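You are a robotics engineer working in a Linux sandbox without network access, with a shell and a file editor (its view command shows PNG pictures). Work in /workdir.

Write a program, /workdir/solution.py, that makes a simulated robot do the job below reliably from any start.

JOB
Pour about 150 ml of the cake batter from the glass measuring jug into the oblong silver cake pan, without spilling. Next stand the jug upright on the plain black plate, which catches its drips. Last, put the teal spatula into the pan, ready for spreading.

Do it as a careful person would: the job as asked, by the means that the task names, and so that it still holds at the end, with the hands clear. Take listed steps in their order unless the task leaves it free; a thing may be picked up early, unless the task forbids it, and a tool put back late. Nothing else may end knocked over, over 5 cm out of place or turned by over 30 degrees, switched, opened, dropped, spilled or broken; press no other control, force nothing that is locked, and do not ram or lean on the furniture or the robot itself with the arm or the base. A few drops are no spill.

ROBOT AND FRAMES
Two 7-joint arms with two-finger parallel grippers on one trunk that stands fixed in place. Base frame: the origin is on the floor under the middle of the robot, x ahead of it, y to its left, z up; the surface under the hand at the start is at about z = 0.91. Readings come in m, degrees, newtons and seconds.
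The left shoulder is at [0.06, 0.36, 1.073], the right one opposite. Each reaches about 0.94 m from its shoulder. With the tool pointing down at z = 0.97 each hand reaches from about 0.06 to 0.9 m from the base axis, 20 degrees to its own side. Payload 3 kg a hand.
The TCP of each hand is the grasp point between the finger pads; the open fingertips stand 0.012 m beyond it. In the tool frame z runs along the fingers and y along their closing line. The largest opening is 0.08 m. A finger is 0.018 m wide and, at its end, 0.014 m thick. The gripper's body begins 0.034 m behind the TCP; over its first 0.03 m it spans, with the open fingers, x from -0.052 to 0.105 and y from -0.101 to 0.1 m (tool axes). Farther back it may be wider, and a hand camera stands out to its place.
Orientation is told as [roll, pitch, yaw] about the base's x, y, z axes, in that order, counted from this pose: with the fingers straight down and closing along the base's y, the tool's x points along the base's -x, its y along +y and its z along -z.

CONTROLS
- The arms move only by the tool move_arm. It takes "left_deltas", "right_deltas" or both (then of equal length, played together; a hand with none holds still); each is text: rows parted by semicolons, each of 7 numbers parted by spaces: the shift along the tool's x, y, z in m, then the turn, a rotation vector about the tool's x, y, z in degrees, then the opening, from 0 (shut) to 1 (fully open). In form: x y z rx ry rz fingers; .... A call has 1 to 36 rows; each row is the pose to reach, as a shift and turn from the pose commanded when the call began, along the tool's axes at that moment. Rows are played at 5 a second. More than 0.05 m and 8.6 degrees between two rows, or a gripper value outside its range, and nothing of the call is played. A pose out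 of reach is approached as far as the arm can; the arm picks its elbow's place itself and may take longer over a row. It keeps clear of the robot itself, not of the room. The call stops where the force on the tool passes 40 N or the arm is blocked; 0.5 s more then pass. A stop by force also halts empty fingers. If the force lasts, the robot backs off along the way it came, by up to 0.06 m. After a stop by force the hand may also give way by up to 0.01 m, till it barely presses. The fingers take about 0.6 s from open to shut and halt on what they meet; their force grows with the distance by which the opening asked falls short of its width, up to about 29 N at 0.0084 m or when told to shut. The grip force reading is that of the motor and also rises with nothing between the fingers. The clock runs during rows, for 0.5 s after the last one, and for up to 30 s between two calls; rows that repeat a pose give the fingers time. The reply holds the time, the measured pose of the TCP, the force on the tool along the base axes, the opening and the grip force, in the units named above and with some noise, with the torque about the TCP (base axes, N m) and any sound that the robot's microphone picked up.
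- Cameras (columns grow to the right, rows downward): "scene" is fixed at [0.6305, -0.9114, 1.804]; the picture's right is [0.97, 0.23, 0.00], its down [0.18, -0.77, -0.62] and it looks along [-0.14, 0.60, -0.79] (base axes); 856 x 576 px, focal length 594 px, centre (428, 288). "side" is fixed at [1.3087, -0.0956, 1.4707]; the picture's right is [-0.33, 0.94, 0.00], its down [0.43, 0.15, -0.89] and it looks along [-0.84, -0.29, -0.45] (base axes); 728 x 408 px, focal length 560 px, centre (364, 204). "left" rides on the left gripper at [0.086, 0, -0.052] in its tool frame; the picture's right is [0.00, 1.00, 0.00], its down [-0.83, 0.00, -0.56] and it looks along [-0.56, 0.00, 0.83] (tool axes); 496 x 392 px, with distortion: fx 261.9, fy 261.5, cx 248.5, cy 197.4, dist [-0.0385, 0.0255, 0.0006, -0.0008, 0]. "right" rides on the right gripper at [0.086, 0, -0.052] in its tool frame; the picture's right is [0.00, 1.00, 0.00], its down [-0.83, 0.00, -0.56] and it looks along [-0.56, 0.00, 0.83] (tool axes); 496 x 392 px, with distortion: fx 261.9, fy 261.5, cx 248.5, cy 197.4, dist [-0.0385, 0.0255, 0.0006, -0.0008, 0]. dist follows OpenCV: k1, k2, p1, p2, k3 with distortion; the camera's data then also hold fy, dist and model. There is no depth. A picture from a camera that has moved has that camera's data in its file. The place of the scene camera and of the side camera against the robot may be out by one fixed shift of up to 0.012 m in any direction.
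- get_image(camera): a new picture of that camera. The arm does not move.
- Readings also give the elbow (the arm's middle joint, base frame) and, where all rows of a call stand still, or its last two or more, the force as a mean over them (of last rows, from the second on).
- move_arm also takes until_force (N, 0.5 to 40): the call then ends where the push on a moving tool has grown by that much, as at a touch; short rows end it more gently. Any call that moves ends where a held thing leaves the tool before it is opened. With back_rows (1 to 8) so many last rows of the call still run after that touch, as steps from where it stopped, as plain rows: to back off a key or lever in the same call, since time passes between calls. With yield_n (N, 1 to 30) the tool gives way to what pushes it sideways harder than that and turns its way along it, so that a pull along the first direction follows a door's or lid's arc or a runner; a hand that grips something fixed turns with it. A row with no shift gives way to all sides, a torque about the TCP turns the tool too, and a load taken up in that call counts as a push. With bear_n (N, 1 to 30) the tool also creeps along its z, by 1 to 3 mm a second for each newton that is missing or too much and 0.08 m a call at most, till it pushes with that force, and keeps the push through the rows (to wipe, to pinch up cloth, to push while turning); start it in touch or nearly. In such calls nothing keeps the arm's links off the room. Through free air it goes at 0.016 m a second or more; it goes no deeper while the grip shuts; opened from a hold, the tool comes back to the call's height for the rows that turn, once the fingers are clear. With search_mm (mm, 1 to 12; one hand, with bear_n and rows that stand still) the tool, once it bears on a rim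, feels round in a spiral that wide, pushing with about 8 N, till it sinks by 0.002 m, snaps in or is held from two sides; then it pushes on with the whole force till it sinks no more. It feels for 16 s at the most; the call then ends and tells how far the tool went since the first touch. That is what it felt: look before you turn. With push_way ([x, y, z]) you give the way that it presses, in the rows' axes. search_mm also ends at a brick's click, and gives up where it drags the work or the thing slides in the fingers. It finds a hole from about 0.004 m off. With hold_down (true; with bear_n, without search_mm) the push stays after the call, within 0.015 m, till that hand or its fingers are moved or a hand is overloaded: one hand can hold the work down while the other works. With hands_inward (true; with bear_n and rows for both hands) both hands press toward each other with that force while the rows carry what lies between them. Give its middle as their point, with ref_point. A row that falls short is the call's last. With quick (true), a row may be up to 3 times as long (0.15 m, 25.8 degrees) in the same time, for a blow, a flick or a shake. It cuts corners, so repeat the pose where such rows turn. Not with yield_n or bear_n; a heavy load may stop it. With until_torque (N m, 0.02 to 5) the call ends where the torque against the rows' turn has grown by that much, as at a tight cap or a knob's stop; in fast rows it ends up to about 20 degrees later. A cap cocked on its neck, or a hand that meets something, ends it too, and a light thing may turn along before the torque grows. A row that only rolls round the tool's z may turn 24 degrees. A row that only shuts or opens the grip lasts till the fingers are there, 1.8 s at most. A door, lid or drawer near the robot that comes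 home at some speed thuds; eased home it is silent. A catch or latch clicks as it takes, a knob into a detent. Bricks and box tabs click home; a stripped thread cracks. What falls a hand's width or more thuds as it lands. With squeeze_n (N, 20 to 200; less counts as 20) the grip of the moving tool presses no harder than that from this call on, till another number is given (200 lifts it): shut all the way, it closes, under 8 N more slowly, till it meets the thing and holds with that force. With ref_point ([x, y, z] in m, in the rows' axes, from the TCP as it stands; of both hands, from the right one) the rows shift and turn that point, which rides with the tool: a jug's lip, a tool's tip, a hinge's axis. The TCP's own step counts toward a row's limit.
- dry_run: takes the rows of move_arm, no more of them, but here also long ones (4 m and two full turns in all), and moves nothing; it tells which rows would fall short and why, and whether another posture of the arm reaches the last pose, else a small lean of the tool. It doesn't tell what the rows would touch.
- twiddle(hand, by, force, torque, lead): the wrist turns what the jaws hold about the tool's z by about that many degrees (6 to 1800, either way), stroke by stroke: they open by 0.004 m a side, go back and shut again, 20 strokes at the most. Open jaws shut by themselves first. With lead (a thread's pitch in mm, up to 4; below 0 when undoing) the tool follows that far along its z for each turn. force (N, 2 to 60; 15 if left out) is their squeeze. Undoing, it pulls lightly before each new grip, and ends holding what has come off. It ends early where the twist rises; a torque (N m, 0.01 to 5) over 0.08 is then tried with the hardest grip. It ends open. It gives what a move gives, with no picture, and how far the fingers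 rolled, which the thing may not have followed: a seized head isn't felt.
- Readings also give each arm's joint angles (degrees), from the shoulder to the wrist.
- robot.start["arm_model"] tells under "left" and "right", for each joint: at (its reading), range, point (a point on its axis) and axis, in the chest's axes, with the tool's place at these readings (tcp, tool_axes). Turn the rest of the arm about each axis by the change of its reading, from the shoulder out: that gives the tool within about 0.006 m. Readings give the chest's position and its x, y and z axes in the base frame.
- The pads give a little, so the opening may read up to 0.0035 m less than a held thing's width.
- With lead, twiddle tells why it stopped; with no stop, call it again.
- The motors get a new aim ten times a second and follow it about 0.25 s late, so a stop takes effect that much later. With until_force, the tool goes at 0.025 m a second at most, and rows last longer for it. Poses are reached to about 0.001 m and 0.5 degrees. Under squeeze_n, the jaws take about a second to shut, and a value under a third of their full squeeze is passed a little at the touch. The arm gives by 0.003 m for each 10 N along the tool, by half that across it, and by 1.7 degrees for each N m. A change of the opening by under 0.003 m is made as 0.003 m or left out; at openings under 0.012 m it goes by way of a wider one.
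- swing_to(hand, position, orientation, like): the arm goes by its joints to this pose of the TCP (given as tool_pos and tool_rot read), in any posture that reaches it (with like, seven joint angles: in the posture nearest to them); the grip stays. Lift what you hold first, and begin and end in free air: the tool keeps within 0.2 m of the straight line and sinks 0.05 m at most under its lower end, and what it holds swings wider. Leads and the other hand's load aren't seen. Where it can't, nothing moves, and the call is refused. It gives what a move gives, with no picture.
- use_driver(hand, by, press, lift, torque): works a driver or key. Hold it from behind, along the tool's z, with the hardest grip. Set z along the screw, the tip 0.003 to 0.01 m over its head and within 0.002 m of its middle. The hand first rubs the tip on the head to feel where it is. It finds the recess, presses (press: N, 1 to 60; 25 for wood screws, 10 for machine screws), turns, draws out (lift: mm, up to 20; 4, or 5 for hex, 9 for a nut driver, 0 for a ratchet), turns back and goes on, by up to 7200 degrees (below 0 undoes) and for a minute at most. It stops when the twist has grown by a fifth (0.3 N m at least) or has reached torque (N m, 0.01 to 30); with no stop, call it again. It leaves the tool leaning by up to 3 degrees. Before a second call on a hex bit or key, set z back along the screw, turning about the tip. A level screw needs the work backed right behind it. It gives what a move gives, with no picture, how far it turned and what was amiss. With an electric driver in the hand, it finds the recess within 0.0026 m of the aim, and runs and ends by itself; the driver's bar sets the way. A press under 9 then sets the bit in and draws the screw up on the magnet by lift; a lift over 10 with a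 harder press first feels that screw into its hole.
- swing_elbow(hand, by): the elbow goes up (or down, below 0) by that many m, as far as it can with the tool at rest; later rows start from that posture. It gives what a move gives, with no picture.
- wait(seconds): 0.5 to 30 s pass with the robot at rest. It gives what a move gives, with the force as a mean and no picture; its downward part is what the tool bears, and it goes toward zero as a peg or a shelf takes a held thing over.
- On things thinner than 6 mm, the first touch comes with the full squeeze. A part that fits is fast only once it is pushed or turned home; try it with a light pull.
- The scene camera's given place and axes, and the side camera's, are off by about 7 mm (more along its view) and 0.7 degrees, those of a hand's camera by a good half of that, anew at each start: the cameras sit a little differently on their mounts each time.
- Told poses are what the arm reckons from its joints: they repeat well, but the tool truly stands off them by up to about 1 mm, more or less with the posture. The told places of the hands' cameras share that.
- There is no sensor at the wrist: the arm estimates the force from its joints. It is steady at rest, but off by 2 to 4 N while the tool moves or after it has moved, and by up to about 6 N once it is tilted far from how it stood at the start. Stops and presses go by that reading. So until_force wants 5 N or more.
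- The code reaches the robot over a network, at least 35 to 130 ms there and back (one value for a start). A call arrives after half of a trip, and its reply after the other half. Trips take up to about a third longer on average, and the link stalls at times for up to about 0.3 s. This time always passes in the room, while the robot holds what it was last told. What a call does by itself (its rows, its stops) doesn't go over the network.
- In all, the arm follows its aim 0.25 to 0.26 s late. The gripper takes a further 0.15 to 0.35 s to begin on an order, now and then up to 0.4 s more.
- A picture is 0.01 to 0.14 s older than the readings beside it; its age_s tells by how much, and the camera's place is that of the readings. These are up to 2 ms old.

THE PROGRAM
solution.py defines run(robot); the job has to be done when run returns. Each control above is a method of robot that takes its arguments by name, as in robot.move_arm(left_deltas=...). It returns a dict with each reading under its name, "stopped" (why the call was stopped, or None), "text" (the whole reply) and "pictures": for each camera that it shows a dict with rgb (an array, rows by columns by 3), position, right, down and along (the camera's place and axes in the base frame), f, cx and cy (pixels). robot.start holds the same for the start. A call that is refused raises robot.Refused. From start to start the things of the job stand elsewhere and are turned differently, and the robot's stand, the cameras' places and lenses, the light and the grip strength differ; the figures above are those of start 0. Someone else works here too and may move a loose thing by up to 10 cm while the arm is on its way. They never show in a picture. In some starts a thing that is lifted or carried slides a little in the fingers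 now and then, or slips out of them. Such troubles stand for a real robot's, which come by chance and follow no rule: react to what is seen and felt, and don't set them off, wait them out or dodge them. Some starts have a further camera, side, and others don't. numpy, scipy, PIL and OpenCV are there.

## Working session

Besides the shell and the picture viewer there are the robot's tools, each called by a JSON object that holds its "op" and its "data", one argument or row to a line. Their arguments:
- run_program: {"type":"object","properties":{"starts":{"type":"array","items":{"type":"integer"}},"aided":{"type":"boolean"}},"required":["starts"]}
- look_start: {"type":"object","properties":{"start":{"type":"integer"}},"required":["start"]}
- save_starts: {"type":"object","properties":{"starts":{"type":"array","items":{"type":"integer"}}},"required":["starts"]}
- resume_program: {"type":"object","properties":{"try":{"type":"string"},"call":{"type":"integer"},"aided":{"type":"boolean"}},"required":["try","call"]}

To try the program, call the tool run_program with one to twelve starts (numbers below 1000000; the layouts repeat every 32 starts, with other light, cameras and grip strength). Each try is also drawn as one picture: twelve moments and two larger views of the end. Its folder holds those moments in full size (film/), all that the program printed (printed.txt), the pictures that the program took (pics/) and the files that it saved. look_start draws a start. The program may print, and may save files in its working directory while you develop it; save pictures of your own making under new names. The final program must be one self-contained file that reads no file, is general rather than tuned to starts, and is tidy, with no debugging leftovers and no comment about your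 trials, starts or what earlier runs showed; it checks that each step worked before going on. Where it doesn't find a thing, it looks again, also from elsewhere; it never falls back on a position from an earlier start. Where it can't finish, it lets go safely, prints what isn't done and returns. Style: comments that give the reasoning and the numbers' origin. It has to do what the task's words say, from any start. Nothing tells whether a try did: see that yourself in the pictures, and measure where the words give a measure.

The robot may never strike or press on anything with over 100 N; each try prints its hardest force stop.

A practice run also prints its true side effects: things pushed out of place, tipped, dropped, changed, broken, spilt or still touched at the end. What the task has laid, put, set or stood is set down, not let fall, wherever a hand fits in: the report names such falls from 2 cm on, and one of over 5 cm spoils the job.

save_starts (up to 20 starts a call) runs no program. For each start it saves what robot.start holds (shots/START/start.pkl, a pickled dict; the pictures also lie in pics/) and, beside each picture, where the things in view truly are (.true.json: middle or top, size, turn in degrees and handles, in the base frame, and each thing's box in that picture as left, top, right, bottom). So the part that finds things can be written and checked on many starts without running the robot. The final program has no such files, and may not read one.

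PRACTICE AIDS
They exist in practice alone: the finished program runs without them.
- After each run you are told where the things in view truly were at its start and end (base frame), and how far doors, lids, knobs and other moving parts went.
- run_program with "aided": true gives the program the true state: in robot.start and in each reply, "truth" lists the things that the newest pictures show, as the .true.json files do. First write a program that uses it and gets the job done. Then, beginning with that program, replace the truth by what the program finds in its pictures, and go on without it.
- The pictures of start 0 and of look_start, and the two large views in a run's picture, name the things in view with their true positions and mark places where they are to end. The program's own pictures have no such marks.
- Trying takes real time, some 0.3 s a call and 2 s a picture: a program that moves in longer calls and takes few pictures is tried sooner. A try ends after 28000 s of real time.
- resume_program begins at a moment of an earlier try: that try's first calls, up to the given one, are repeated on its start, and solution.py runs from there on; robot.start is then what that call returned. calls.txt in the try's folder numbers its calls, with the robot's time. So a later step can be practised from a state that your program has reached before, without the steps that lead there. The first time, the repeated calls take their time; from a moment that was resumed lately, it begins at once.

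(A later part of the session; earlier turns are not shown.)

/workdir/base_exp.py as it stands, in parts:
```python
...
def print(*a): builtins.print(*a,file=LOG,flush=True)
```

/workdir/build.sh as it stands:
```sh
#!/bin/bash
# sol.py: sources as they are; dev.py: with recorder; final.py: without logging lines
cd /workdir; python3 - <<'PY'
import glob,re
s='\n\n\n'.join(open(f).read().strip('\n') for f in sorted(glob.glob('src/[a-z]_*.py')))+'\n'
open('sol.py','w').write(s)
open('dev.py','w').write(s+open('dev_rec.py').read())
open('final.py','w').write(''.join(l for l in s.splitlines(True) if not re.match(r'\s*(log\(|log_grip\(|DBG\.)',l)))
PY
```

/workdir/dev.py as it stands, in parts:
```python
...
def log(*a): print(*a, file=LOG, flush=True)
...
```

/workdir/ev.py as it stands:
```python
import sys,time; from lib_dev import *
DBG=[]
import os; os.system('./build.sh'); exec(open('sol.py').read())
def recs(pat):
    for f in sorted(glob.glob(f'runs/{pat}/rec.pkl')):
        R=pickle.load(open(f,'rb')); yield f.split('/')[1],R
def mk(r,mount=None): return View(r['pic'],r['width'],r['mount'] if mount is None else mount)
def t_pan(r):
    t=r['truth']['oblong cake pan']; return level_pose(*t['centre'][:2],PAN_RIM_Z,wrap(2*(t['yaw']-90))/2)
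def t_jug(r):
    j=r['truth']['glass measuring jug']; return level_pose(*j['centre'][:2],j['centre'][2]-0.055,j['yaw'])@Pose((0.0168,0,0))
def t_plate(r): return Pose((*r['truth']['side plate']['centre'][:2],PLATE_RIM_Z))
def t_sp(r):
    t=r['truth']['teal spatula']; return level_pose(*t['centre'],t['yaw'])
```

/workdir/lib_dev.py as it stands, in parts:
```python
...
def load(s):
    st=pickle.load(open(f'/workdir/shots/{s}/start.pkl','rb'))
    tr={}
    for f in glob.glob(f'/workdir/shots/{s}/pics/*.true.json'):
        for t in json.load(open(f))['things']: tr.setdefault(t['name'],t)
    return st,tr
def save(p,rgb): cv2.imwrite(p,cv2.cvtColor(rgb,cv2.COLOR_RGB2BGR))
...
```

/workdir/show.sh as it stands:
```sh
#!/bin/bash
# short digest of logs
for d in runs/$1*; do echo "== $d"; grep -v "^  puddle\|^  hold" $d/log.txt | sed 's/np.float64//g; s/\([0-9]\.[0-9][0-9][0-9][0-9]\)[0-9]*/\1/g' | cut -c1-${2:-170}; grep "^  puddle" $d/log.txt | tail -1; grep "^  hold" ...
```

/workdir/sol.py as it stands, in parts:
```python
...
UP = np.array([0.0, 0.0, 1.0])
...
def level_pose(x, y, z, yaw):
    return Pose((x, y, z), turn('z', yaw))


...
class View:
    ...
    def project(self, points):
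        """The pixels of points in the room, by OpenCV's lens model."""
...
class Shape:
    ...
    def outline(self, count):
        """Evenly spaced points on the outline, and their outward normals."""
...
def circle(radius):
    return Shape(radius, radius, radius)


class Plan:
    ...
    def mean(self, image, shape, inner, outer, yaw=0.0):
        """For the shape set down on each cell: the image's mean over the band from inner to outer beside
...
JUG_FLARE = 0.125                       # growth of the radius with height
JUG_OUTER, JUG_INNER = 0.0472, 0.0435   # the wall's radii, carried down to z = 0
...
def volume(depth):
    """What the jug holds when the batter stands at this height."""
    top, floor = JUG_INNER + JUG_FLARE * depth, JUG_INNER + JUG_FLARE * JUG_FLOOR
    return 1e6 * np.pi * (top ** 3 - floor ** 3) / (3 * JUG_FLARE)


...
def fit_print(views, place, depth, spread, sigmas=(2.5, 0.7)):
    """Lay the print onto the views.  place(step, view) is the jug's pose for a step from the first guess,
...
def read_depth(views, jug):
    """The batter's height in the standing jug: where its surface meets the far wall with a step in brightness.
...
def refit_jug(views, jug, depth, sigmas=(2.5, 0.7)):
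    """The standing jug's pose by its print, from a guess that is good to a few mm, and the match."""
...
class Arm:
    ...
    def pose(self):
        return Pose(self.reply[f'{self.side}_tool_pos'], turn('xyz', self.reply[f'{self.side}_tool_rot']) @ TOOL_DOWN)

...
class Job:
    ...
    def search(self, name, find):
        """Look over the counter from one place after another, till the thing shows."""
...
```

```bash
cd /workdir && ./show.sh 026 150; cat runs/026_start35/printed.txt
```

```text
== runs/026_start33
pan [-3.0 7.9 yaw -0.1] plate [-6.4 6.4 yaw 0.0]
jug [0.7 -0.8 yaw -0.1] match 0.56 V 230 misfit 0.19 [-8.7  3.  -3.8 -4.1  6.8 -3.4]
pre-grasp -34.0 -27 [0.2 -0.6 yaw -0.5] match 0.60
closed on jug 0.0038 [ 0.6654 -0.5258  0.988 ]
pinch [ 1.4441e+00 -3.0000e-04 -1.2515e+00] match 0.72
left [ 0.4486 -0.0658  1.1671] [-2.8 0.1 yaw 0.2] ((0.89), (0.86)) true-in-hand [-2. -0.  1.] tilt 36 w 0.0038
  plate [3.3 0.9 yaw 0.0]
short 0 0
  touch -0.1 [-2.8, 0.8, -3.0]
set down jug [0.5 0.3 0.4] 0.4 [-3.2, 0.9, -3.6]
standing jug [0.7 0.4 yaw -0.3] match 0.77
pan [0.9 1.5 yaw 0.3] right camera V 150.3
in pan? [3.9 12.1 yaw -1.0 z 15 tilt 0/1]
spatula [0.9 -1.2 yaw -0.0 z 0 tilt 0/1] ['[0.9 -1.2 yaw -0.0 z 0 tilt 0/1]', '[3.7 -1.1 yaw -0.0 z 15 tilt 0/1]'] [0.5 -1.4 yaw -0.0 z -1 tilt 0/1] [
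  pre-grasp [0.025 0.    0.007] 0 [0.5 -0.4 yaw -0.0 z 0 tilt 0/1] [0.56 0.97]
  touch 0.4 [-1.1, 1.2, 0.9]
closed on spatula 0.013 [ 0.412  -0.4904  0.9234]
left [ 0.5333 -0.0241  1.2889] [-4.0 2.9 yaw 0.1] ((0.71), (0.84)) true-in-hand [-1.  0. -1.] tilt 0 w 0.0130
  touch -0.0 [-2.1, 0.8, 1.6]
set down spatula [-0.1  0.   0.7] 0.2 [-2.7, 1.0, 1.4]
pan [0.9 1.6 yaw 0.3] right camera V 183.8
in pan? [0.3 -0.5 yaw -0.0 z -3 tilt 0/1]
  puddle t 81.5 tilt 35.0 V 149.4 share 0.88 [-57.  12.] true-in-hand [-2. -1.  1.] tilt 36 w 0.0038
0.71/0.8 0.72/0.8 0.62/0.8 0.64/0.6 0.69/0.8 0.74/0.7 0.73/0.7 
== runs/026_start35
pan [-1.1 1.4 yaw 0.6] plate [3.2 -0.9 yaw 0.0]
jug [-0.1 -0.5 yaw 0.1] match 0.62 V 235 misfit 0.20 [-1.2 -1.5  6.1  2.6  3.3 -0.6]
pre-grasp -34.0 -35 [0.3 -1.4 yaw 0.0] match 0.60
closed on jug 0.0038 [ 0.6362 -0.4284  0.9877]
pinch [-0.1029  0.0014  0.0162] match 0.80
left [ 0.4724 -0.038   1.1955] [2.8 -9.5 yaw -0.2] ((0.87), (0.83)) true-in-hand [-2.  2.  5.] tilt 35 w 0.0038
  plate [0.0 1.9 yaw 0.0]
short 0 0
  touch -1.0 [0.2, -2.4, -2.0]
set down jug [-0.7  0.2 -0.5] 0.1 [1.0, -1.0, -4.7]
standing jug [1.1 1.0 yaw 0.1] match 0.74
pan [-0.3 1.6 yaw 0.5] right camera V 151.9
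in pan? [7.1 12.2 yaw 0.0 z 30 tilt 0/1]
spatula [0.0 0.0 yaw -0.0 z 0 tilt 0/1] ['[-1.0 1.0 yaw -0.0 z 0 tilt 0/1]', '[-1.0 2.0 yaw -0.0 z 0 tilt 0/1]'] [-1.0 1.5 yaw -0.0 z -3 tilt 0/1] [0.
  pre-grasp [0.025 0.    0.007] 0 [-1.0 0.5 yaw -0.0 z 0 tilt 0/1] [0.58 0.96]
  touch 0.0 [0.1, -1.2, 1.9]
closed on spatula 0.0146 [ 0.4168 -0.3688  0.923 ]
left [0.5321 0.0269 1.2886] [-0.4 -7.1 yaw -0.1] ((0.67), (0.78)) true-in-hand [-1.  0. -1.] tilt 1 w 0.0144
  touch 0.2 [-1.1, -0.4, 0.8]
set down spatula [0.6 0.  1.1] 0.1 [-0.3, 0.0, 0.6]
pan [0.2 1.8 yaw 0.6] right camera V 233.2
in pan? [2.0 1.8 yaw 1.0 z -18 tilt 0/1]
  puddle t 76.0 tilt 35.0 V 151.9 share 1.00 [-55.  -0.] true-in-hand [-2.  2.  5.] tilt 34 w 0.0038
0.77/3.4 0.77/4.3 0.72/5.2 0.66/2.2 0.76/2.3 0.75/2.3 0.76/2.5 
== runs/026_start38
pan [3.0 5.7 yaw 0.4] plate [3.6 4.1 yaw 0.0]
jug [-1.2 2.5 yaw -2.0] match 0.46 V 272 misfit 0.18 [-6.  -2.9 -7.1 -0.6  6.  -6.3]
pre-grasp -34.0 159 [2.1 0.4 yaw 0.2] match 0.57
closed on jug 0.0044 [ 0.5117 -0.4745  0.9872]
pinch [ 0.6263 -0.0059 -2.7379] match 0.71
left [ 0.4054 -0.019   1.1721] [1.1 2.8 yaw -0.2] ((0.91), (0.78)) true-in-hand [-4. -1.  4.] tilt 35 w 0.0044
  plate [4.0 0.4 yaw 0.0]
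short 0 0
  touch -1.3 [-0.9, -1.2, -4.4]
set down jug [-0.2 -0.6 -0.5] 0.2 [-0.3, -1.3, -5.8]
standing jug [-0.3 0.2 yaw -0.4] match 0.70
pan [-1.0 1.4 yaw 0.7] right camera V 147.2
in pan? [-1.0 -4.0 yaw -0.0 z 0 tilt 0/1]
spatula [-2.0 0.0 yaw -0.0 z 0 tilt 0/1] ['[1.8 1.2 yaw -0.0 z 15 tilt 0/1]', '[-1.6 2.1 yaw -0.0 z 15 tilt 0/1]'] [0.4 2.0 yaw -0.0 z 4 tilt 0/1] [0.
  pre-grasp [0.025 0.    0.007] 0 [-0.6 -0.0 yaw -0.0 z 0 tilt 0/1] [0.58 0.94]
  touch 0.4 [-0.4, 0.2, 0.3]
closed on spatula 0.0137 [ 0.3682 -0.3681  0.9237]
left [0.482  0.0258 1.2894] [0.6 5.6 yaw -0.0] ((0.67), (0.75)) true-in-hand [-2. -0. -1.] tilt 2 w 0.0135
  touch 0.3 [-0.6, -0.5, 0.3]
set down spatula [0.4 0.4 1. ] 0.1 [-1.1, -1.0, 0.7]
pan [-0.4 1.0 yaw 0.5] right camera V 206.7
in pan? [-0.8 1.4 yaw 1.0 z -3 tilt 0/1]
  puddle t 83.7 tilt 35.0 V 148.8 share 1.00 [-49.   8.] true-in-hand [-3. -2.  3.] tilt 35 w 0.0044
0.75/2.0 0.72/2.2 0.75/2.5 0.71/2.5 0.69/1.9 0.73/2.0 0.73/2.0 0.72/2.1 
== runs/026_start42
pan [4.1 4.7 yaw 0.3] plate [6.2 4.3 yaw 0.0]
jug [-0.8 -0.5 yaw -0.4] match 0.44 V 243 misfit 0.15 [ 0.   0.9 -4.6  8.9 -9.1  1.7]
pre-grasp -34.0 -96 [1.0 1.5 yaw -0.8] match 0.57
closed on jug 0.0037 [ 0.6303 -0.4355  0.987 ]
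pinch [ 2.5385 -0.0027 -1.7579] match 0.57
left [ 0.4553 -0.0197  1.1773] [1.9 -6.4 yaw -0.5] ((0.92), (0.85)) true-in-hand [-2. -1.  2.] tilt 35 w 0.0037
  plate [2.8 -0.4 yaw 0.0]
short 0 0
  touch -1.0 [-0.6, -0.4, -3.0]
set down jug [ 0.8  0.3 -0.4] 0.3 [-0.5, -0.4, -3.5]
standing jug [-0.2 1.2 yaw -0.7] match 0.80
pan [-0.7 1.2 yaw -0.2] right camera V 150.8
in pan? [6.3 18.3 yaw 0.0 z 45 tilt 0/1]
spatula [1.1 1.5 yaw -1.0 z 15 tilt 0/1] ['[-0.9 1.3 yaw -1.0 z 0 tilt 0/1]', '[-0.9 0.1 yaw -1.0 z 15 tilt 0/1]'] [0.6 0.6 yaw -1.0 z 5 tilt 0/1] [0.
  pre-grasp [0.025 0.    0.007] 0 [1.6 -0.4 yaw -1.0 z 0 tilt 0/1] [0.62 0.97]
  touch 0.5 [-0.4, -2.1, 1.3]
closed on spatula 0.0129 [ 0.4185 -0.3689  0.9236]
left [0.5315 0.0267 1.2883] [0.3 -3.4 yaw -0.3] ((0.66), (0.8)) true-in-hand [ 0.  0. -2.] tilt 1 w 0.0129
  touch 0.2 [-2.0, -2.1, -0.3]
set down spatula [ 0.3 -0.4  1. ] 0.1 [-2.2, -2.0, -0.6]
pan [-0.7 1.0 yaw -0.3] right camera V 214.3
in pan? [-0.2 0.1 yaw 0.0 z -3 tilt 0/1]
  puddle t 84.5 tilt 35.0 V 151.7 share 1.00 [-50.   7.] true-in-hand [-3. -2.  1.] tilt 36 w 0.0037
0.48/0.7 0.32/0.7 0.59/0.7 0.66/0.7 0.73/0.7 0.72/0.7 0.72/0.7 
== runs/026_start45
pan [1.0 -0.2 yaw 0.5] plate [4.5 -1.2 yaw 0.0]
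jug [1.0 0.7 yaw -0.3] match 0.71 V 217 misfit 0.15 [-1.1 -1.1 -0.5  1.3  4.9 10.1]
pre-grasp -34.0 71 [0.4 0.1 yaw -0.5] match 0.63
closed on jug 0.0037 [ 0.4803 -0.46    0.9883]
pinch [ 1.064e+00  1.000e-03 -4.031e-01] match 0.72
left [ 0.4251 -0.04    1.1903] [-2.5 -3.8 yaw -0.2] ((0.84), (0.87)) true-in-hand [-2. -0.  1.] tilt 35 w 0.0037
  plate [1.3 -0.5 yaw 0.0]
short 0 0
  touch -0.2 [0.6, 0.1, -2.6]
set down jug [0.6 1.1 0.2] 0.2 [1.2, -0.3, -3.1]
standing jug [0.8 0.6 yaw -0.4] match 0.73
pan [0.9 0.8 yaw -0.0] right camera V 148.9
in pan? [-1.9 0.1 yaw -1.0 z 0 tilt 0/1]
spatula [-0.9 1.1 yaw -1.0 z 0 tilt 0/1] ['[-0.9 1.1 yaw -1.0 z 0 tilt 0/1]', '[1.1 0.1 yaw -1.0 z 0 tilt 0/1]'] [0.0 0.4 yaw -1.0 z 2 tilt 0/1] [0.53
  pre-grasp [0.025 0.    0.007] 0 [1.0 0.4 yaw -1.0 z 0 tilt 0/1] [0.59 0.95]
  touch 0.5 [0.3, -2.0, 1.1]
closed on spatula 0.0136 [ 0.3681 -0.3699  0.9234]
left [0.4838 0.0258 1.2885] [-4.5 -1.4 yaw -0.2] ((0.67), (0.82)) true-in-hand [ 0. -0. -1.] tilt 1 w 0.0136
  touch 0.2 [-0.4, -0.6, -1.5]
set down spatula [ 0.5 -0.8  1.1] 0.2 [-0.2, -0.9, -1.8]
pan [0.9 0.6 yaw -0.0] right camera V 214.4
in pan? [-0.7 0.2 yaw 0.0 z -3 tilt 0/1]
  puddle t 85.8 tilt 35.0 V 149.0 share 1.00 [-53.   2.] true-in-hand [-3. -0.  0.] tilt 36 w 0.0037
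0.73/0.9 0.78/1.1 0.73/1.1 0.71/1.0 0.74/1.1 0.76/1.1 0.74/1.1 
Poured 152 ml.
All done.
```

View /workdir/runs/026_start35/film.png

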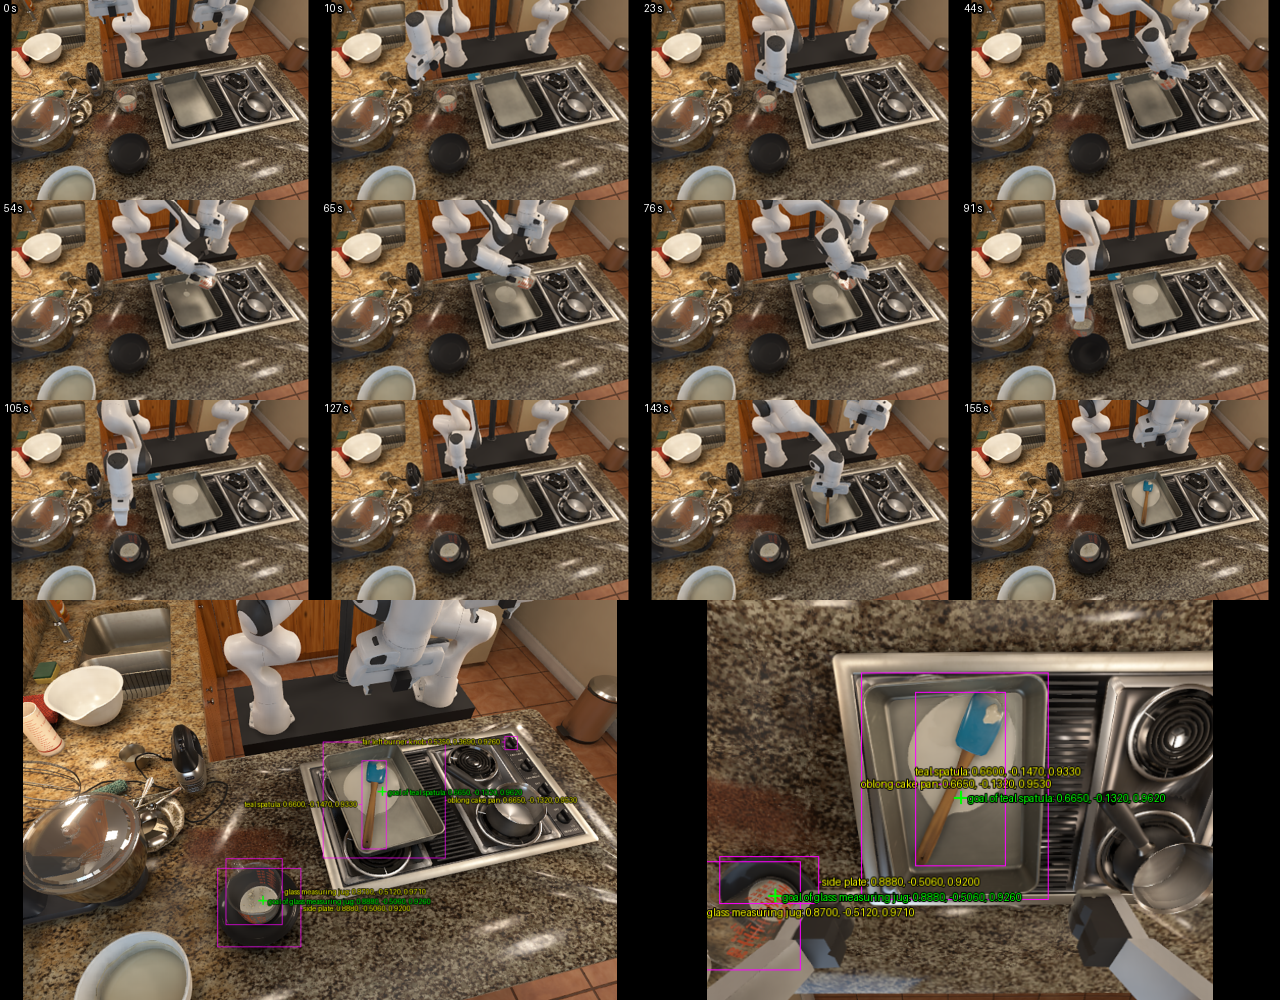

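```bash
cd /workdir && python3 - <<'EOF'
import pickle,numpy as np
from PIL import Image
rows=[]
for s in (35,42):
    R=pickle.load(open(f'runs/026_start{s}/rec.pkl','rb'))
    idx=[i for i,r in enumerate(R) if 'spatula_is_in_pan' in r['tag']]
    rows.append(np.hstack([R[i]['pic']['rgb'] for i in (idx[0],idx[-1])]))
Image.fromarray(np.vstack(rows)).resize((1488,1176),Image.LANCZOS).save('pics/v.png')
EOF
```

```text
(no output)
```

View /workdir/pics/v.png

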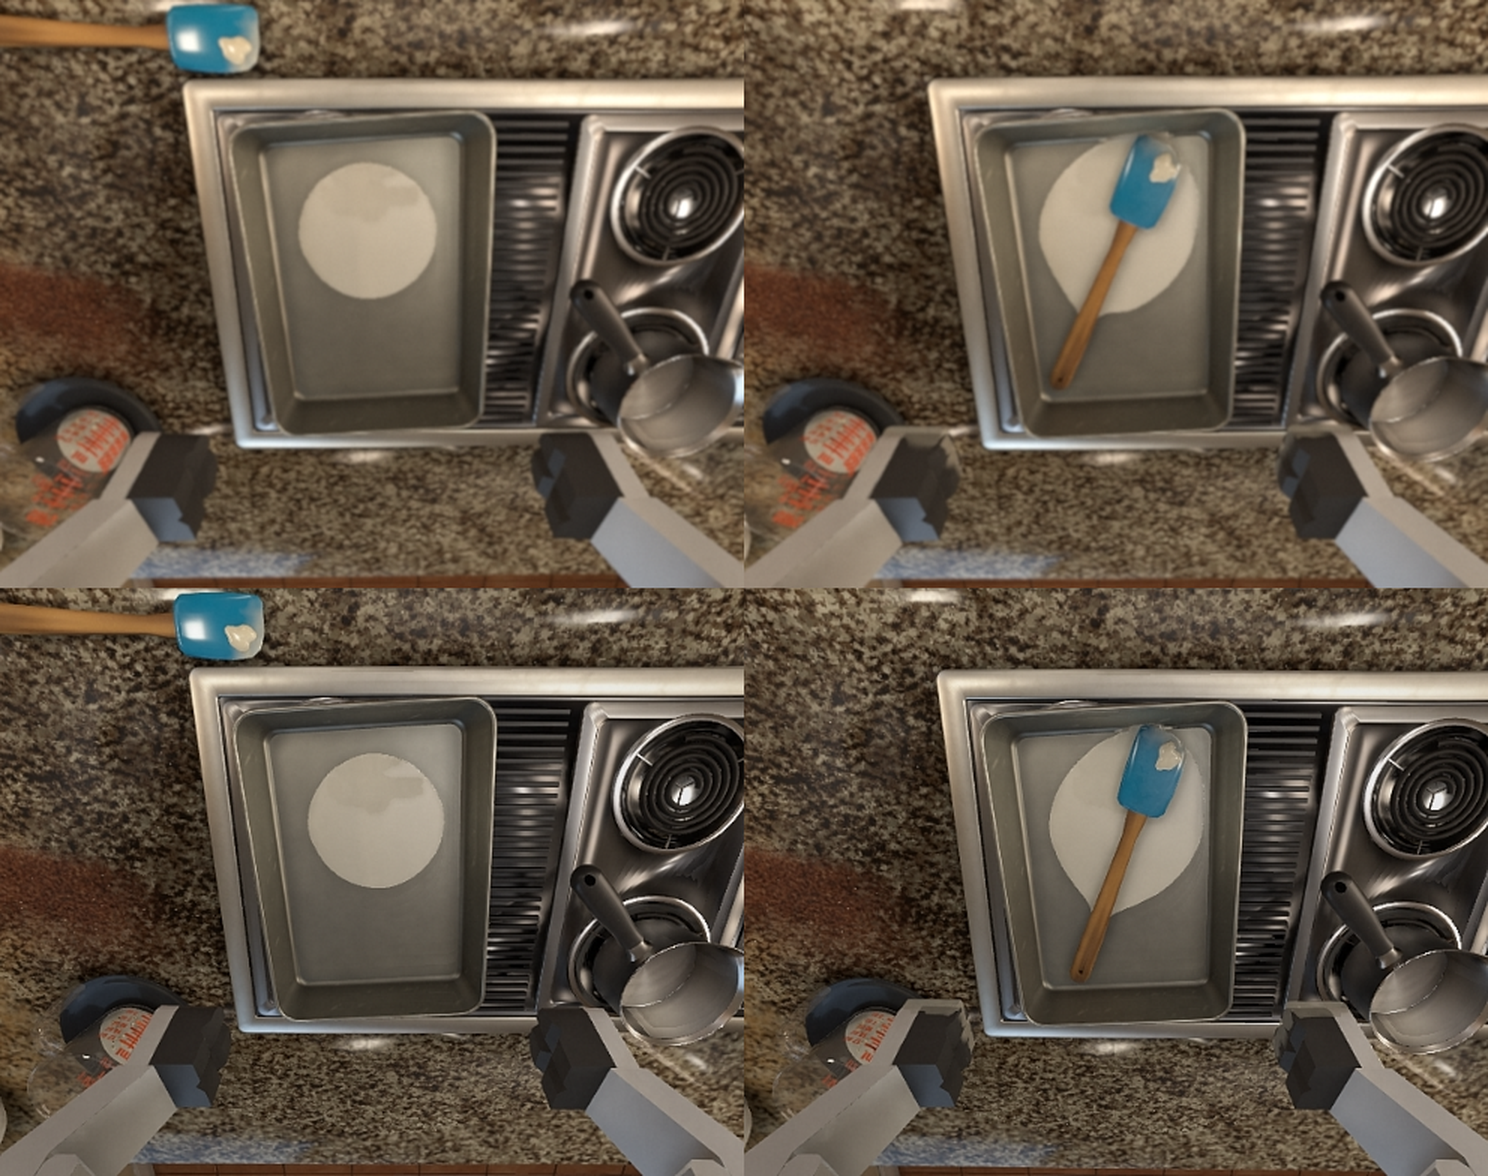

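```bash
cd /workdir && python3 - <<'EOF'
import pickle,numpy as np,glob
from PIL import Image
rows=[]
for s in ('025_start34','025_start40','025_start44','026_start33','026_start35','026_start38','026_start42','026_start45'):
    R=pickle.load(open(f'runs/{s}/rec.pkl','rb'))
    idx=[i for i,r in enumerate(R) if 'spatula_is_in_pan' in r['tag']]
    rows.append(np.hstack([R[i]['pic']['rgb'][275:370,a:a+90] for i in (idx[0],idx[-1]) for a in (70,335)]))
im=np.hstack([np.vstack(rows[:4]),np.vstack(rows[4:])])
Image.fromarray(np.clip(im*1.3,0,255).astype(np.uint8)).resize((im.shape[1]*2,im.shape[0]*2),Image.LANCZOS).save('pics/v.png')
EOF
```

```text
(no output)
```

View /workdir/pics/v.png

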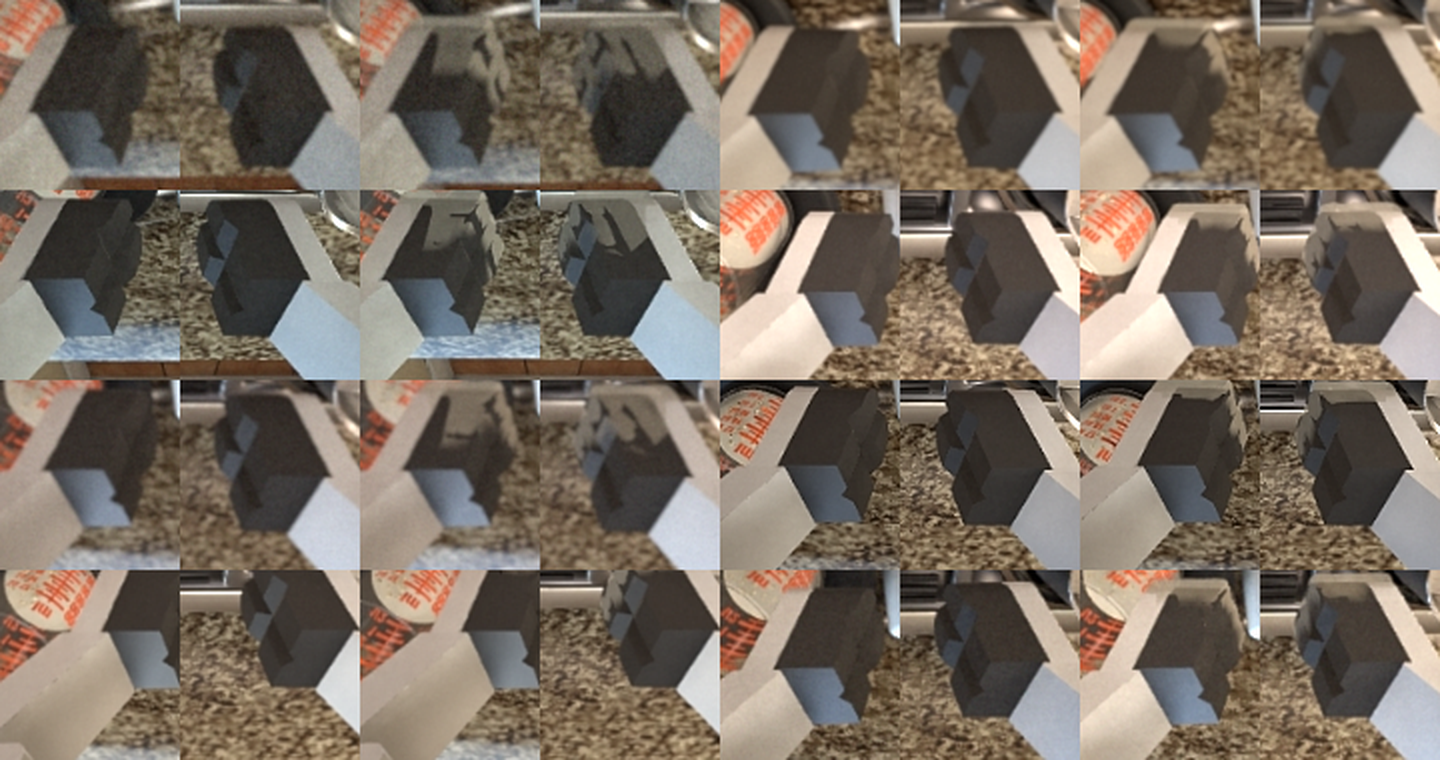

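```bash
cd /workdir && cat > q15.py <<'EOF'
from ev import *
import re
from PIL import Image
ims=[]
for name,R in recs('02[56]*'):
    txt=open(f'runs/{name}/log.txt').read()
    V0=float(re.search(r'match (\S+) V (\d+)',txt).group(2)); P=float(re.findall(r'puddle t \S+ tilt \S+ V (\S+)',txt)[-1])
    i=[i for i,r in enumerate(R) if 'jug_is_on_plate' in r['tag']][0]
    v=mk(R[i]); tj=t_jug(R[i]); jug,m=refit_jug([v],level_pose(*tj.p[:2],0.916,tj.yaw),0.018)
    d=read_depth([v],jug)
    print(name,'before %.0f after %.0f diff %.0f puddle %.0f'%(V0,volume(d),V0-volume(d),P),round(m,2),flush=True)
    if name.startswith('026') and len(ims)<4:
        im=R[i]['pic']['rgb']; c=v.project(jug((0,0,0.04))).astype(int)
        i0=[k for k,r in enumerate(R) if 'measure_jug' in r['tag'] and 'search' not in r['tag']][2]
        v0=mk(R[i0],R[i]['mount']); c0=v0.project(t_jug(R[i0])((0,0,0.04))).astype(int)
        ims.append(np.vstack([R[i0]['pic']['rgb'][c0[1]-70:c0[1]+70,c0[0]-70:c0[0]+70],im[c[1]-70:c[1]+70,c[0]-70:c[0]+70]]))
im=np.hstack(ims); Image.fromarray(im).resize((im.shape[1]*3,im.shape[0]*3),Image.LANCZOS).save('pics/v.png')
EOF
python3 q15.py
```

```text
025_start34 before 264 after 139 diff 125 puddle 149 0.73
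025_start36 before 223 after 100 diff 123 puddle 151 0.73
025_start39 before 235 after 113 diff 122 puddle 154 0.74
025_start40 before 226 after 102 diff 124 puddle 151 0.8
025_start41 before 232 after 104 diff 128 puddle 152 0.79
025_start43 before 263 after 167 diff 96 puddle 157 0.69
025_start44 before 266 after 132 diff 134 puddle 151 0.72
025_start49 before 254 after 120 diff 134 puddle 154 0.77
026_start33 before 230 after 110 diff 120 puddle 149 0.77
026_start35 before 235 after 105 diff 130 puddle 152 0.73
026_start38 before 272 after 161 diff 111 puddle 149 0.73
026_start42 before 243 after 119 diff 124 puddle 152 0.8
026_start45 before 217 after 101 diff 116 puddle 149 0.73
```

View /workdir/pics/v.png

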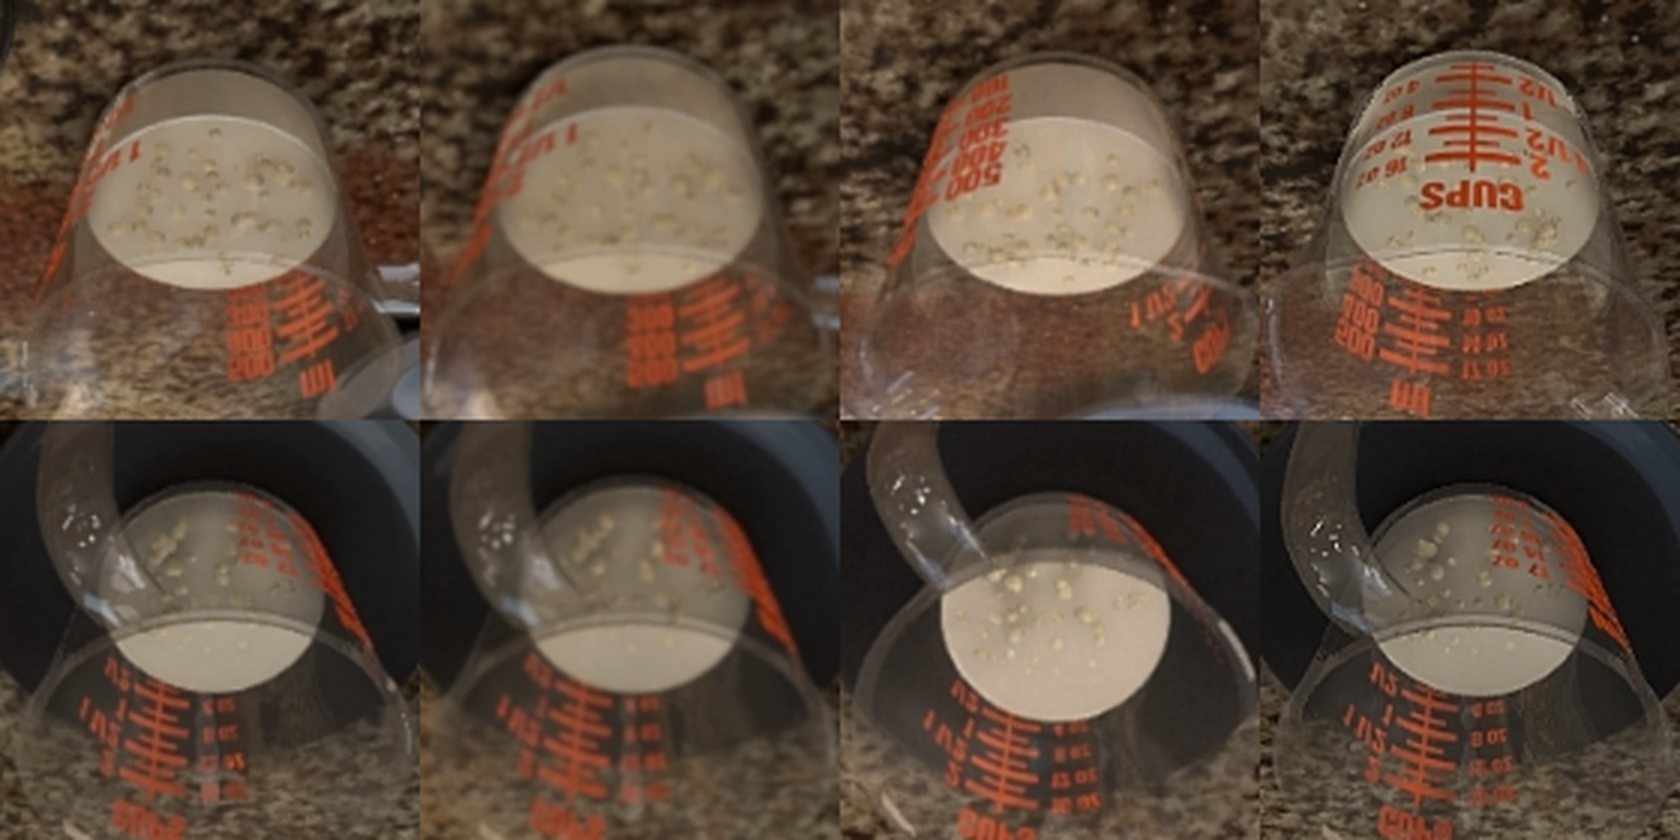

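```bash
cd /workdir && ls -t *.py | head -60 | tr '\n' ' '; echo; grep -l "8\.5\|0085\|PUDDLE_DEPTH" *.py src_old19/* | tr '\n' ' '; echo; ls runs | tr '\n' ' '; grep -n "puddle\|depth" runs/00[4-9]*/printed.txt | head -40
```

```text
final.py dev.py sol.py q15.py solution.py tidy2.py tidy1.py q14.py q13.py final_025.py q7.py q12.py q11.py ed.py dev_drop.py q10.py dev_rec.py q9.py q8.py q6.py q5.py q4.py q3.py q2.py q1.py e11.py e10.py e9.py t15.py t14.py e8.py e7.py t13.py t12.py e6.py t11.py t10.py e5.py e4.py e2.py e1.py e3.py ev.py dev_sp.py v3.py v2.py h2.py h1.py v1.py g5.py g4.py dev_grip.py g3.py dev_truth.py g2.py f2.py g1.py f1.py t9.py t8.py 
dev.py final.py final_025.py sol.py solution.py src_old19/d_things.py 
002_start3 003_start14 004_start0 005_start0 006_start0 006_start1 006_start3 007_start1 007_start3 008_start1 008_start3 009_start1 010_start0 010_start2 010_start5 011_start2 012_start2 013_start2 014_start2 015_start0 015_start11 015_start13 015_start4 015_start6 015_start7 015_start8 015_start9 016_start11 016_start8 016_start9 017_start0 017_start11 017_start8 018_start11 018_start4 018_start8 018_start9 019_start0 019_start1 019_start10 019_start12 019_start13 019_start2 019_start3 019_start5 019_start6 019_start7 020_start0 020_start11 021_start18 021_start5 022_start18 022_start5 023_start34 023_start46 023_start47 023_start48 023_start49 023_start51 024_start0 024_start5 025_start34 025_start36 025_start39 025_start40 025_start41 025_start43 025_start44 025_start49 026_start33 026_start35 026_start38 026_start42 026_start45 
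```

```bash
cd /workdir && cat > q16.py <<'EOF'
from ev import *
from PIL import Image, ImageDraw
ims=[]
for name,R in list(recs('026_start45'))+list(recs('026_start38')):
    i=[i for i,r in enumerate(R) if 'jug_is_on_plate' in r['tag']][0]
    v=mk(R[i]); tj=t_jug(R[i]); jug,m=refit_jug([v],level_pose(*tj.p[:2],0.916,tj.yaw),0.018); print(DBG[-1],v.pose.p-jug.p)
    c=v.project(jug((0,0,0.03))).astype(int); S=6;H=65
    im=Image.fromarray(np.clip(R[i]['pic']['rgb'][c[1]-H:c[1]+H,c[0]-H:c[0]+H]*1.3,0,255).astype(np.uint8)).resize((2*H*S,2*H*S),Image.LANCZOS); dr=ImageDraw.Draw(im)
    for d,col in ((0.005,'blue'),(0.015,'lime'),(0.025,'cyan')):
        p=(v.project(jug(circle(JUG_INNER+JUG_FLARE*d).outline(60)[0]+d*UP))-c+H+0.5)*S
        for q in p: dr.ellipse([q[0]-1.5,q[1]-1.5,q[0]+1.5,q[1]+1.5],fill=col)
    ims.append(np.array(im))
Image.fromarray(np.hstack(ims)).save('pics/v.png')
EOF
python3 q16.py
```

```text
[ 0.00040406  0.00049379  0.00208569 -0.27958399] [-0.1304242  -0.000486    0.30934437]
[-5.91557656e-04  1.10124258e-04  5.93182442e-03 -2.13454259e-01] [-0.13431815 -0.00458141  0.31465236]
```

View /workdir/pics/v.png

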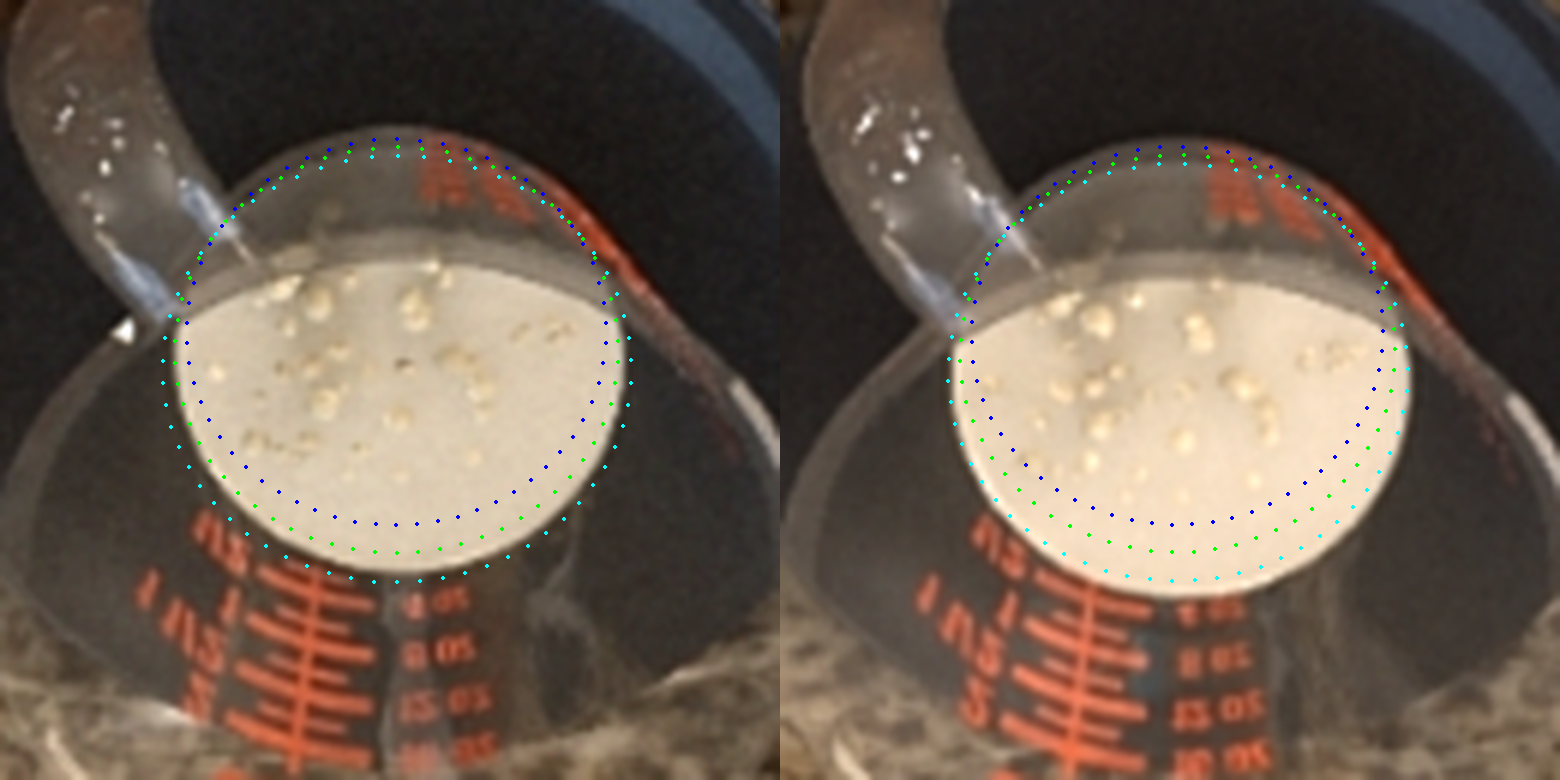

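```bash
cd /workdir && cat > q15.py <<'EOF'
from ev import *
import re
def free(views,jug,depth):
    place=lambda step,view=None: level_pose(*(jug.p+step[:3]),jug.yaw+step[3])
    step,m=fit_print(views,place,depth,(0.01,0.01,0.01,3),(2.5,0.7,0.7)); return place(step),m,step
for name,R in recs('02[56]*'):
    txt=open(f'runs/{name}/log.txt').read()
    P=float(re.findall(r'puddle t \S+ tilt \S+ V (\S+)',txt)[-1])
    idx=[i for i,r in enumerate(R) if 'measure_jug' in r['tag'] and 'search' not in r['tag']][:4]
    mount=R[idx[-1]+1]['mount']; out=[]
    for k in idx:
        v=mk(R[k],mount); jug,m,st=free([v],t_jug(R[k]),0.04); out.append((volume(read_depth([v],jug)),1000*st[2]))
    i=[i for i,r in enumerate(R) if 'jug_is_on_plate' in r['tag']][0]
    v=mk(R[i]); jug,m,st=free([v],t_jug(R[i]),0.018); a=volume(read_depth([v],jug))
    print(name,'before',' '.join('%.0f(%.1f)'%o for o in out),'after %.0f(%.1f) diff %.0f puddle %.0f'%(a,1000*st[2],np.mean([o[0] for o in out])-a,P),round(m,2),flush=True)
EOF
python3 q15.py; tail -5 runs/026_start45/calls.txt; grep -n "" runs/026_start45/calls.txt | sed -n '14,30p' | cut -c1-120
```

```text
025_start34 before 251(4.5) 257(0.8) 245(4.7) 243(7.0) after 114(4.7) diff 135 puddle 149 0.74
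025_start36 before 210(3.9) 207(3.4) 213(3.0) 214(3.5) after 88(2.7) diff 123 puddle 151 0.73
025_start39 before 220(5.5) 215(6.3) 218(5.0) 223(4.5) after 88(5.7) diff 131 puddle 154 0.75
025_start40 before 223(1.9) 217(2.4) 218(1.1) 214(4.4) after 93(2.0) diff 125 puddle 151 0.8
025_start41 before 235(-0.4) 233(-0.7) 235(-1.6) 230(-0.6) after 105(-0.5) diff 128 puddle 152 0.79
025_start43 before 257(2.7) 246(4.0) 254(1.3) 257(3.1) after 145(4.8) diff 109 puddle 157 0.7
025_start44 before 267(-0.3) 269(-1.5) 269(-1.2) 270(-0.6) after 138(-1.5) diff 131 puddle 151 0.72
025_start49 before 252(1.0) 251(-0.6) 249(0.1) 254(1.5) after 116(0.7) diff 136 puddle 154 0.77
026_start33 before 221(3.2) 220(3.2) 220(2.8) 227(2.8) after 98(2.4) diff 124 puddle 149 0.78
026_start35 before 236(-0.8) 235(-0.2) 235(-0.3) 240(-0.7) after 108(-1.0) diff 129 puddle 152 0.74
026_start38 before 257(4.9) 246(6.2) 252(3.6) 251(5.9) after 129(6.7) diff 122 puddle 149 0.73
026_start42 before 229(5.8) 226(5.1) 229(4.2) 227(5.2) after 98(4.0) diff 129 puddle 152 0.81
026_start45 before 215(1.2) 211(1.5) 211(0.1) 215(0.6) after 89(2.5) diff 124 puddle 149 0.73
147 164.5 s move_arm
148 165.8 s move_arm
149 165.9 s dry_run
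150 168.1 s move_arm
151 168.3 s get_image
14:14 12.2 s dry_run
15:15 15.0 s move_arm
16:16 15.2 s get_image
17:17 15.3 s dry_run
18:18 17.9 s move_arm
19:19 18.1 s get_image
20:20 18.2 s dry_run
21:21 21.1 s move_arm
22:22 21.2 s get_image
23:23 28.4 s move_arm
24:24 29.2 s move_arm
25:25 29.3 s get_image
26:26 33.6 s move_arm
27:27 36.0 s move_arm
28:28 36.1 s get_image
29:29 38.1 s move_arm
30:30 38.2 s get_image
```

```bash
cd /workdir && grep -n -B3 -A3 "PUDDLE_DEPTH =" src_old19/d_things.py; ls -lt --time-style=full-iso *.py | awk '{print $7,$9}' | tail -52 | cut -c1-8,19- | tr '\n' ' '; for d in runs/00[2-9]* runs/01[0-4]*; do echo "== $d: $(ls $d | tr '\n' ' ') $(wc -l < $d/calls.txt) calls"; done
```

```text
127-
128-
129-# Batter runs out into a level disc 8.5 mm deep, which is what the fall of the level in the jug gives.
130:PUDDLE_DEPTH = 0.00853
131-PUDDLE_Z = -0.052                       # of its top, in the pan's frame
132-
133-
14:34:12 q2.py 14:33:52 q1.py 13:14:55 e11.py 13:12:46 e10.py 13:11:11 e9.py 13:09:28 t15.py 13:07:01 t14.py 13:06:11 e8.py 13:05:19 e7.py 13:03:45 t13.py 13:01:44 t12.py 13:00:04 e6.py 12:59:44 t11.py 12:58:37 t10.py 12:55:33 e5.py 12:53:33 e4.py 12:53:26 e2.py 12:51:44 e1.py 12:51:25 e3.py 12:49:23 ev.py 12:32:48 dev_sp.py 11:46:50 v3.py 11:45:54 v2.py 11:18:31 h2.py 11:16:54 h1.py 11:15:25 v1.py 11:14:25 g5.py 11:14:25 g4.py 11:03:47 dev_grip.py 11:02:16 g3.py 10:28:28 dev_truth.py 10:27:56 g2.py 10:12:28 f2.py 10:07:24 g1.py 10:03:44 f1.py 09:52:36 t9.py 09:51:11 t8.py 09:50:25 t3.py 09:04:44 t7.py 08:38:06 t6.py 08:08:21 t5.py 08:06:54 t4.py 08:03:43 t1.py 08:03:43 viz.py 08:02:50 t2.py 07:57:49 m5.py 07:57:43 m4.py 07:36:50 m3.py 07:32:41 base_exp.py 07:27:29 m2.py 07:22:25 m1.py 07:21:49 lib_dev.py == runs/002_start3: calls.txt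 film film.png pics printed.txt solution.py views.pkl  28 calls
== runs/003_start14: calls.txt film film.png pics printed.txt solution.py views.pkl  40 calls
== runs/004_start0: calls.txt film film.png log.txt pics printed.txt solution.py views.pkl  42 calls
== runs/005_start0: calls.txt film film.png log.txt pics printed.txt solution.py  36 calls
== runs/006_start0: calls.txt film film.png log.txt pics printed.txt solution.py views.pkl  102 calls
== runs/006_start1: calls.txt film film.png log.txt pics printed.txt solution.py views.pkl  102 calls
== runs/006_start3: calls.txt film film.png log.txt pics printed.txt solution.py views.pkl  102 calls
== runs/007_start1: calls.txt film film.png log.txt pics printed.txt solution.py views.pkl  278 calls
== runs/007_start3: calls.txt film film.png log.txt pics printed.txt solution.py views.pkl  278 calls
== runs/008_start1: calls.txt film film.png log.txt pics printed.txt solution.py views.pkl  91 calls
== runs/008_start3: calls.txt film film.png log.txt pics printed.txt solution.py views.pkl  86 calls
== runs/009_start1: calls.txt film film.png log.txt pics printed.txt solution.py views.pkl  104 calls
== runs/010_start0: calls.txt film film.png log.txt pics printed.txt solution.py views.pkl  19 calls
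== runs/010_start2: calls.txt film film.png log.txt pics printed.txt solution.py views.pkl  13 calls
== runs/010_start5: calls.txt film film.png log.txt pics printed.txt solution.py views.pkl  13 calls
== runs/011_start2: calls.txt film film.png log.txt pics printed.txt solution.py  145 calls
== runs/012_start2: calls.txt film film.png log.txt pics printed.txt rec.pkl solution.py  35 calls
== runs/013_start2: calls.txt film film.png log.txt pics printed.txt rec.pkl solution.py  107 calls
== runs/014_start2: calls.txt film film.png log.txt pics printed.txt rec.pkl solution.py  160 calls
```

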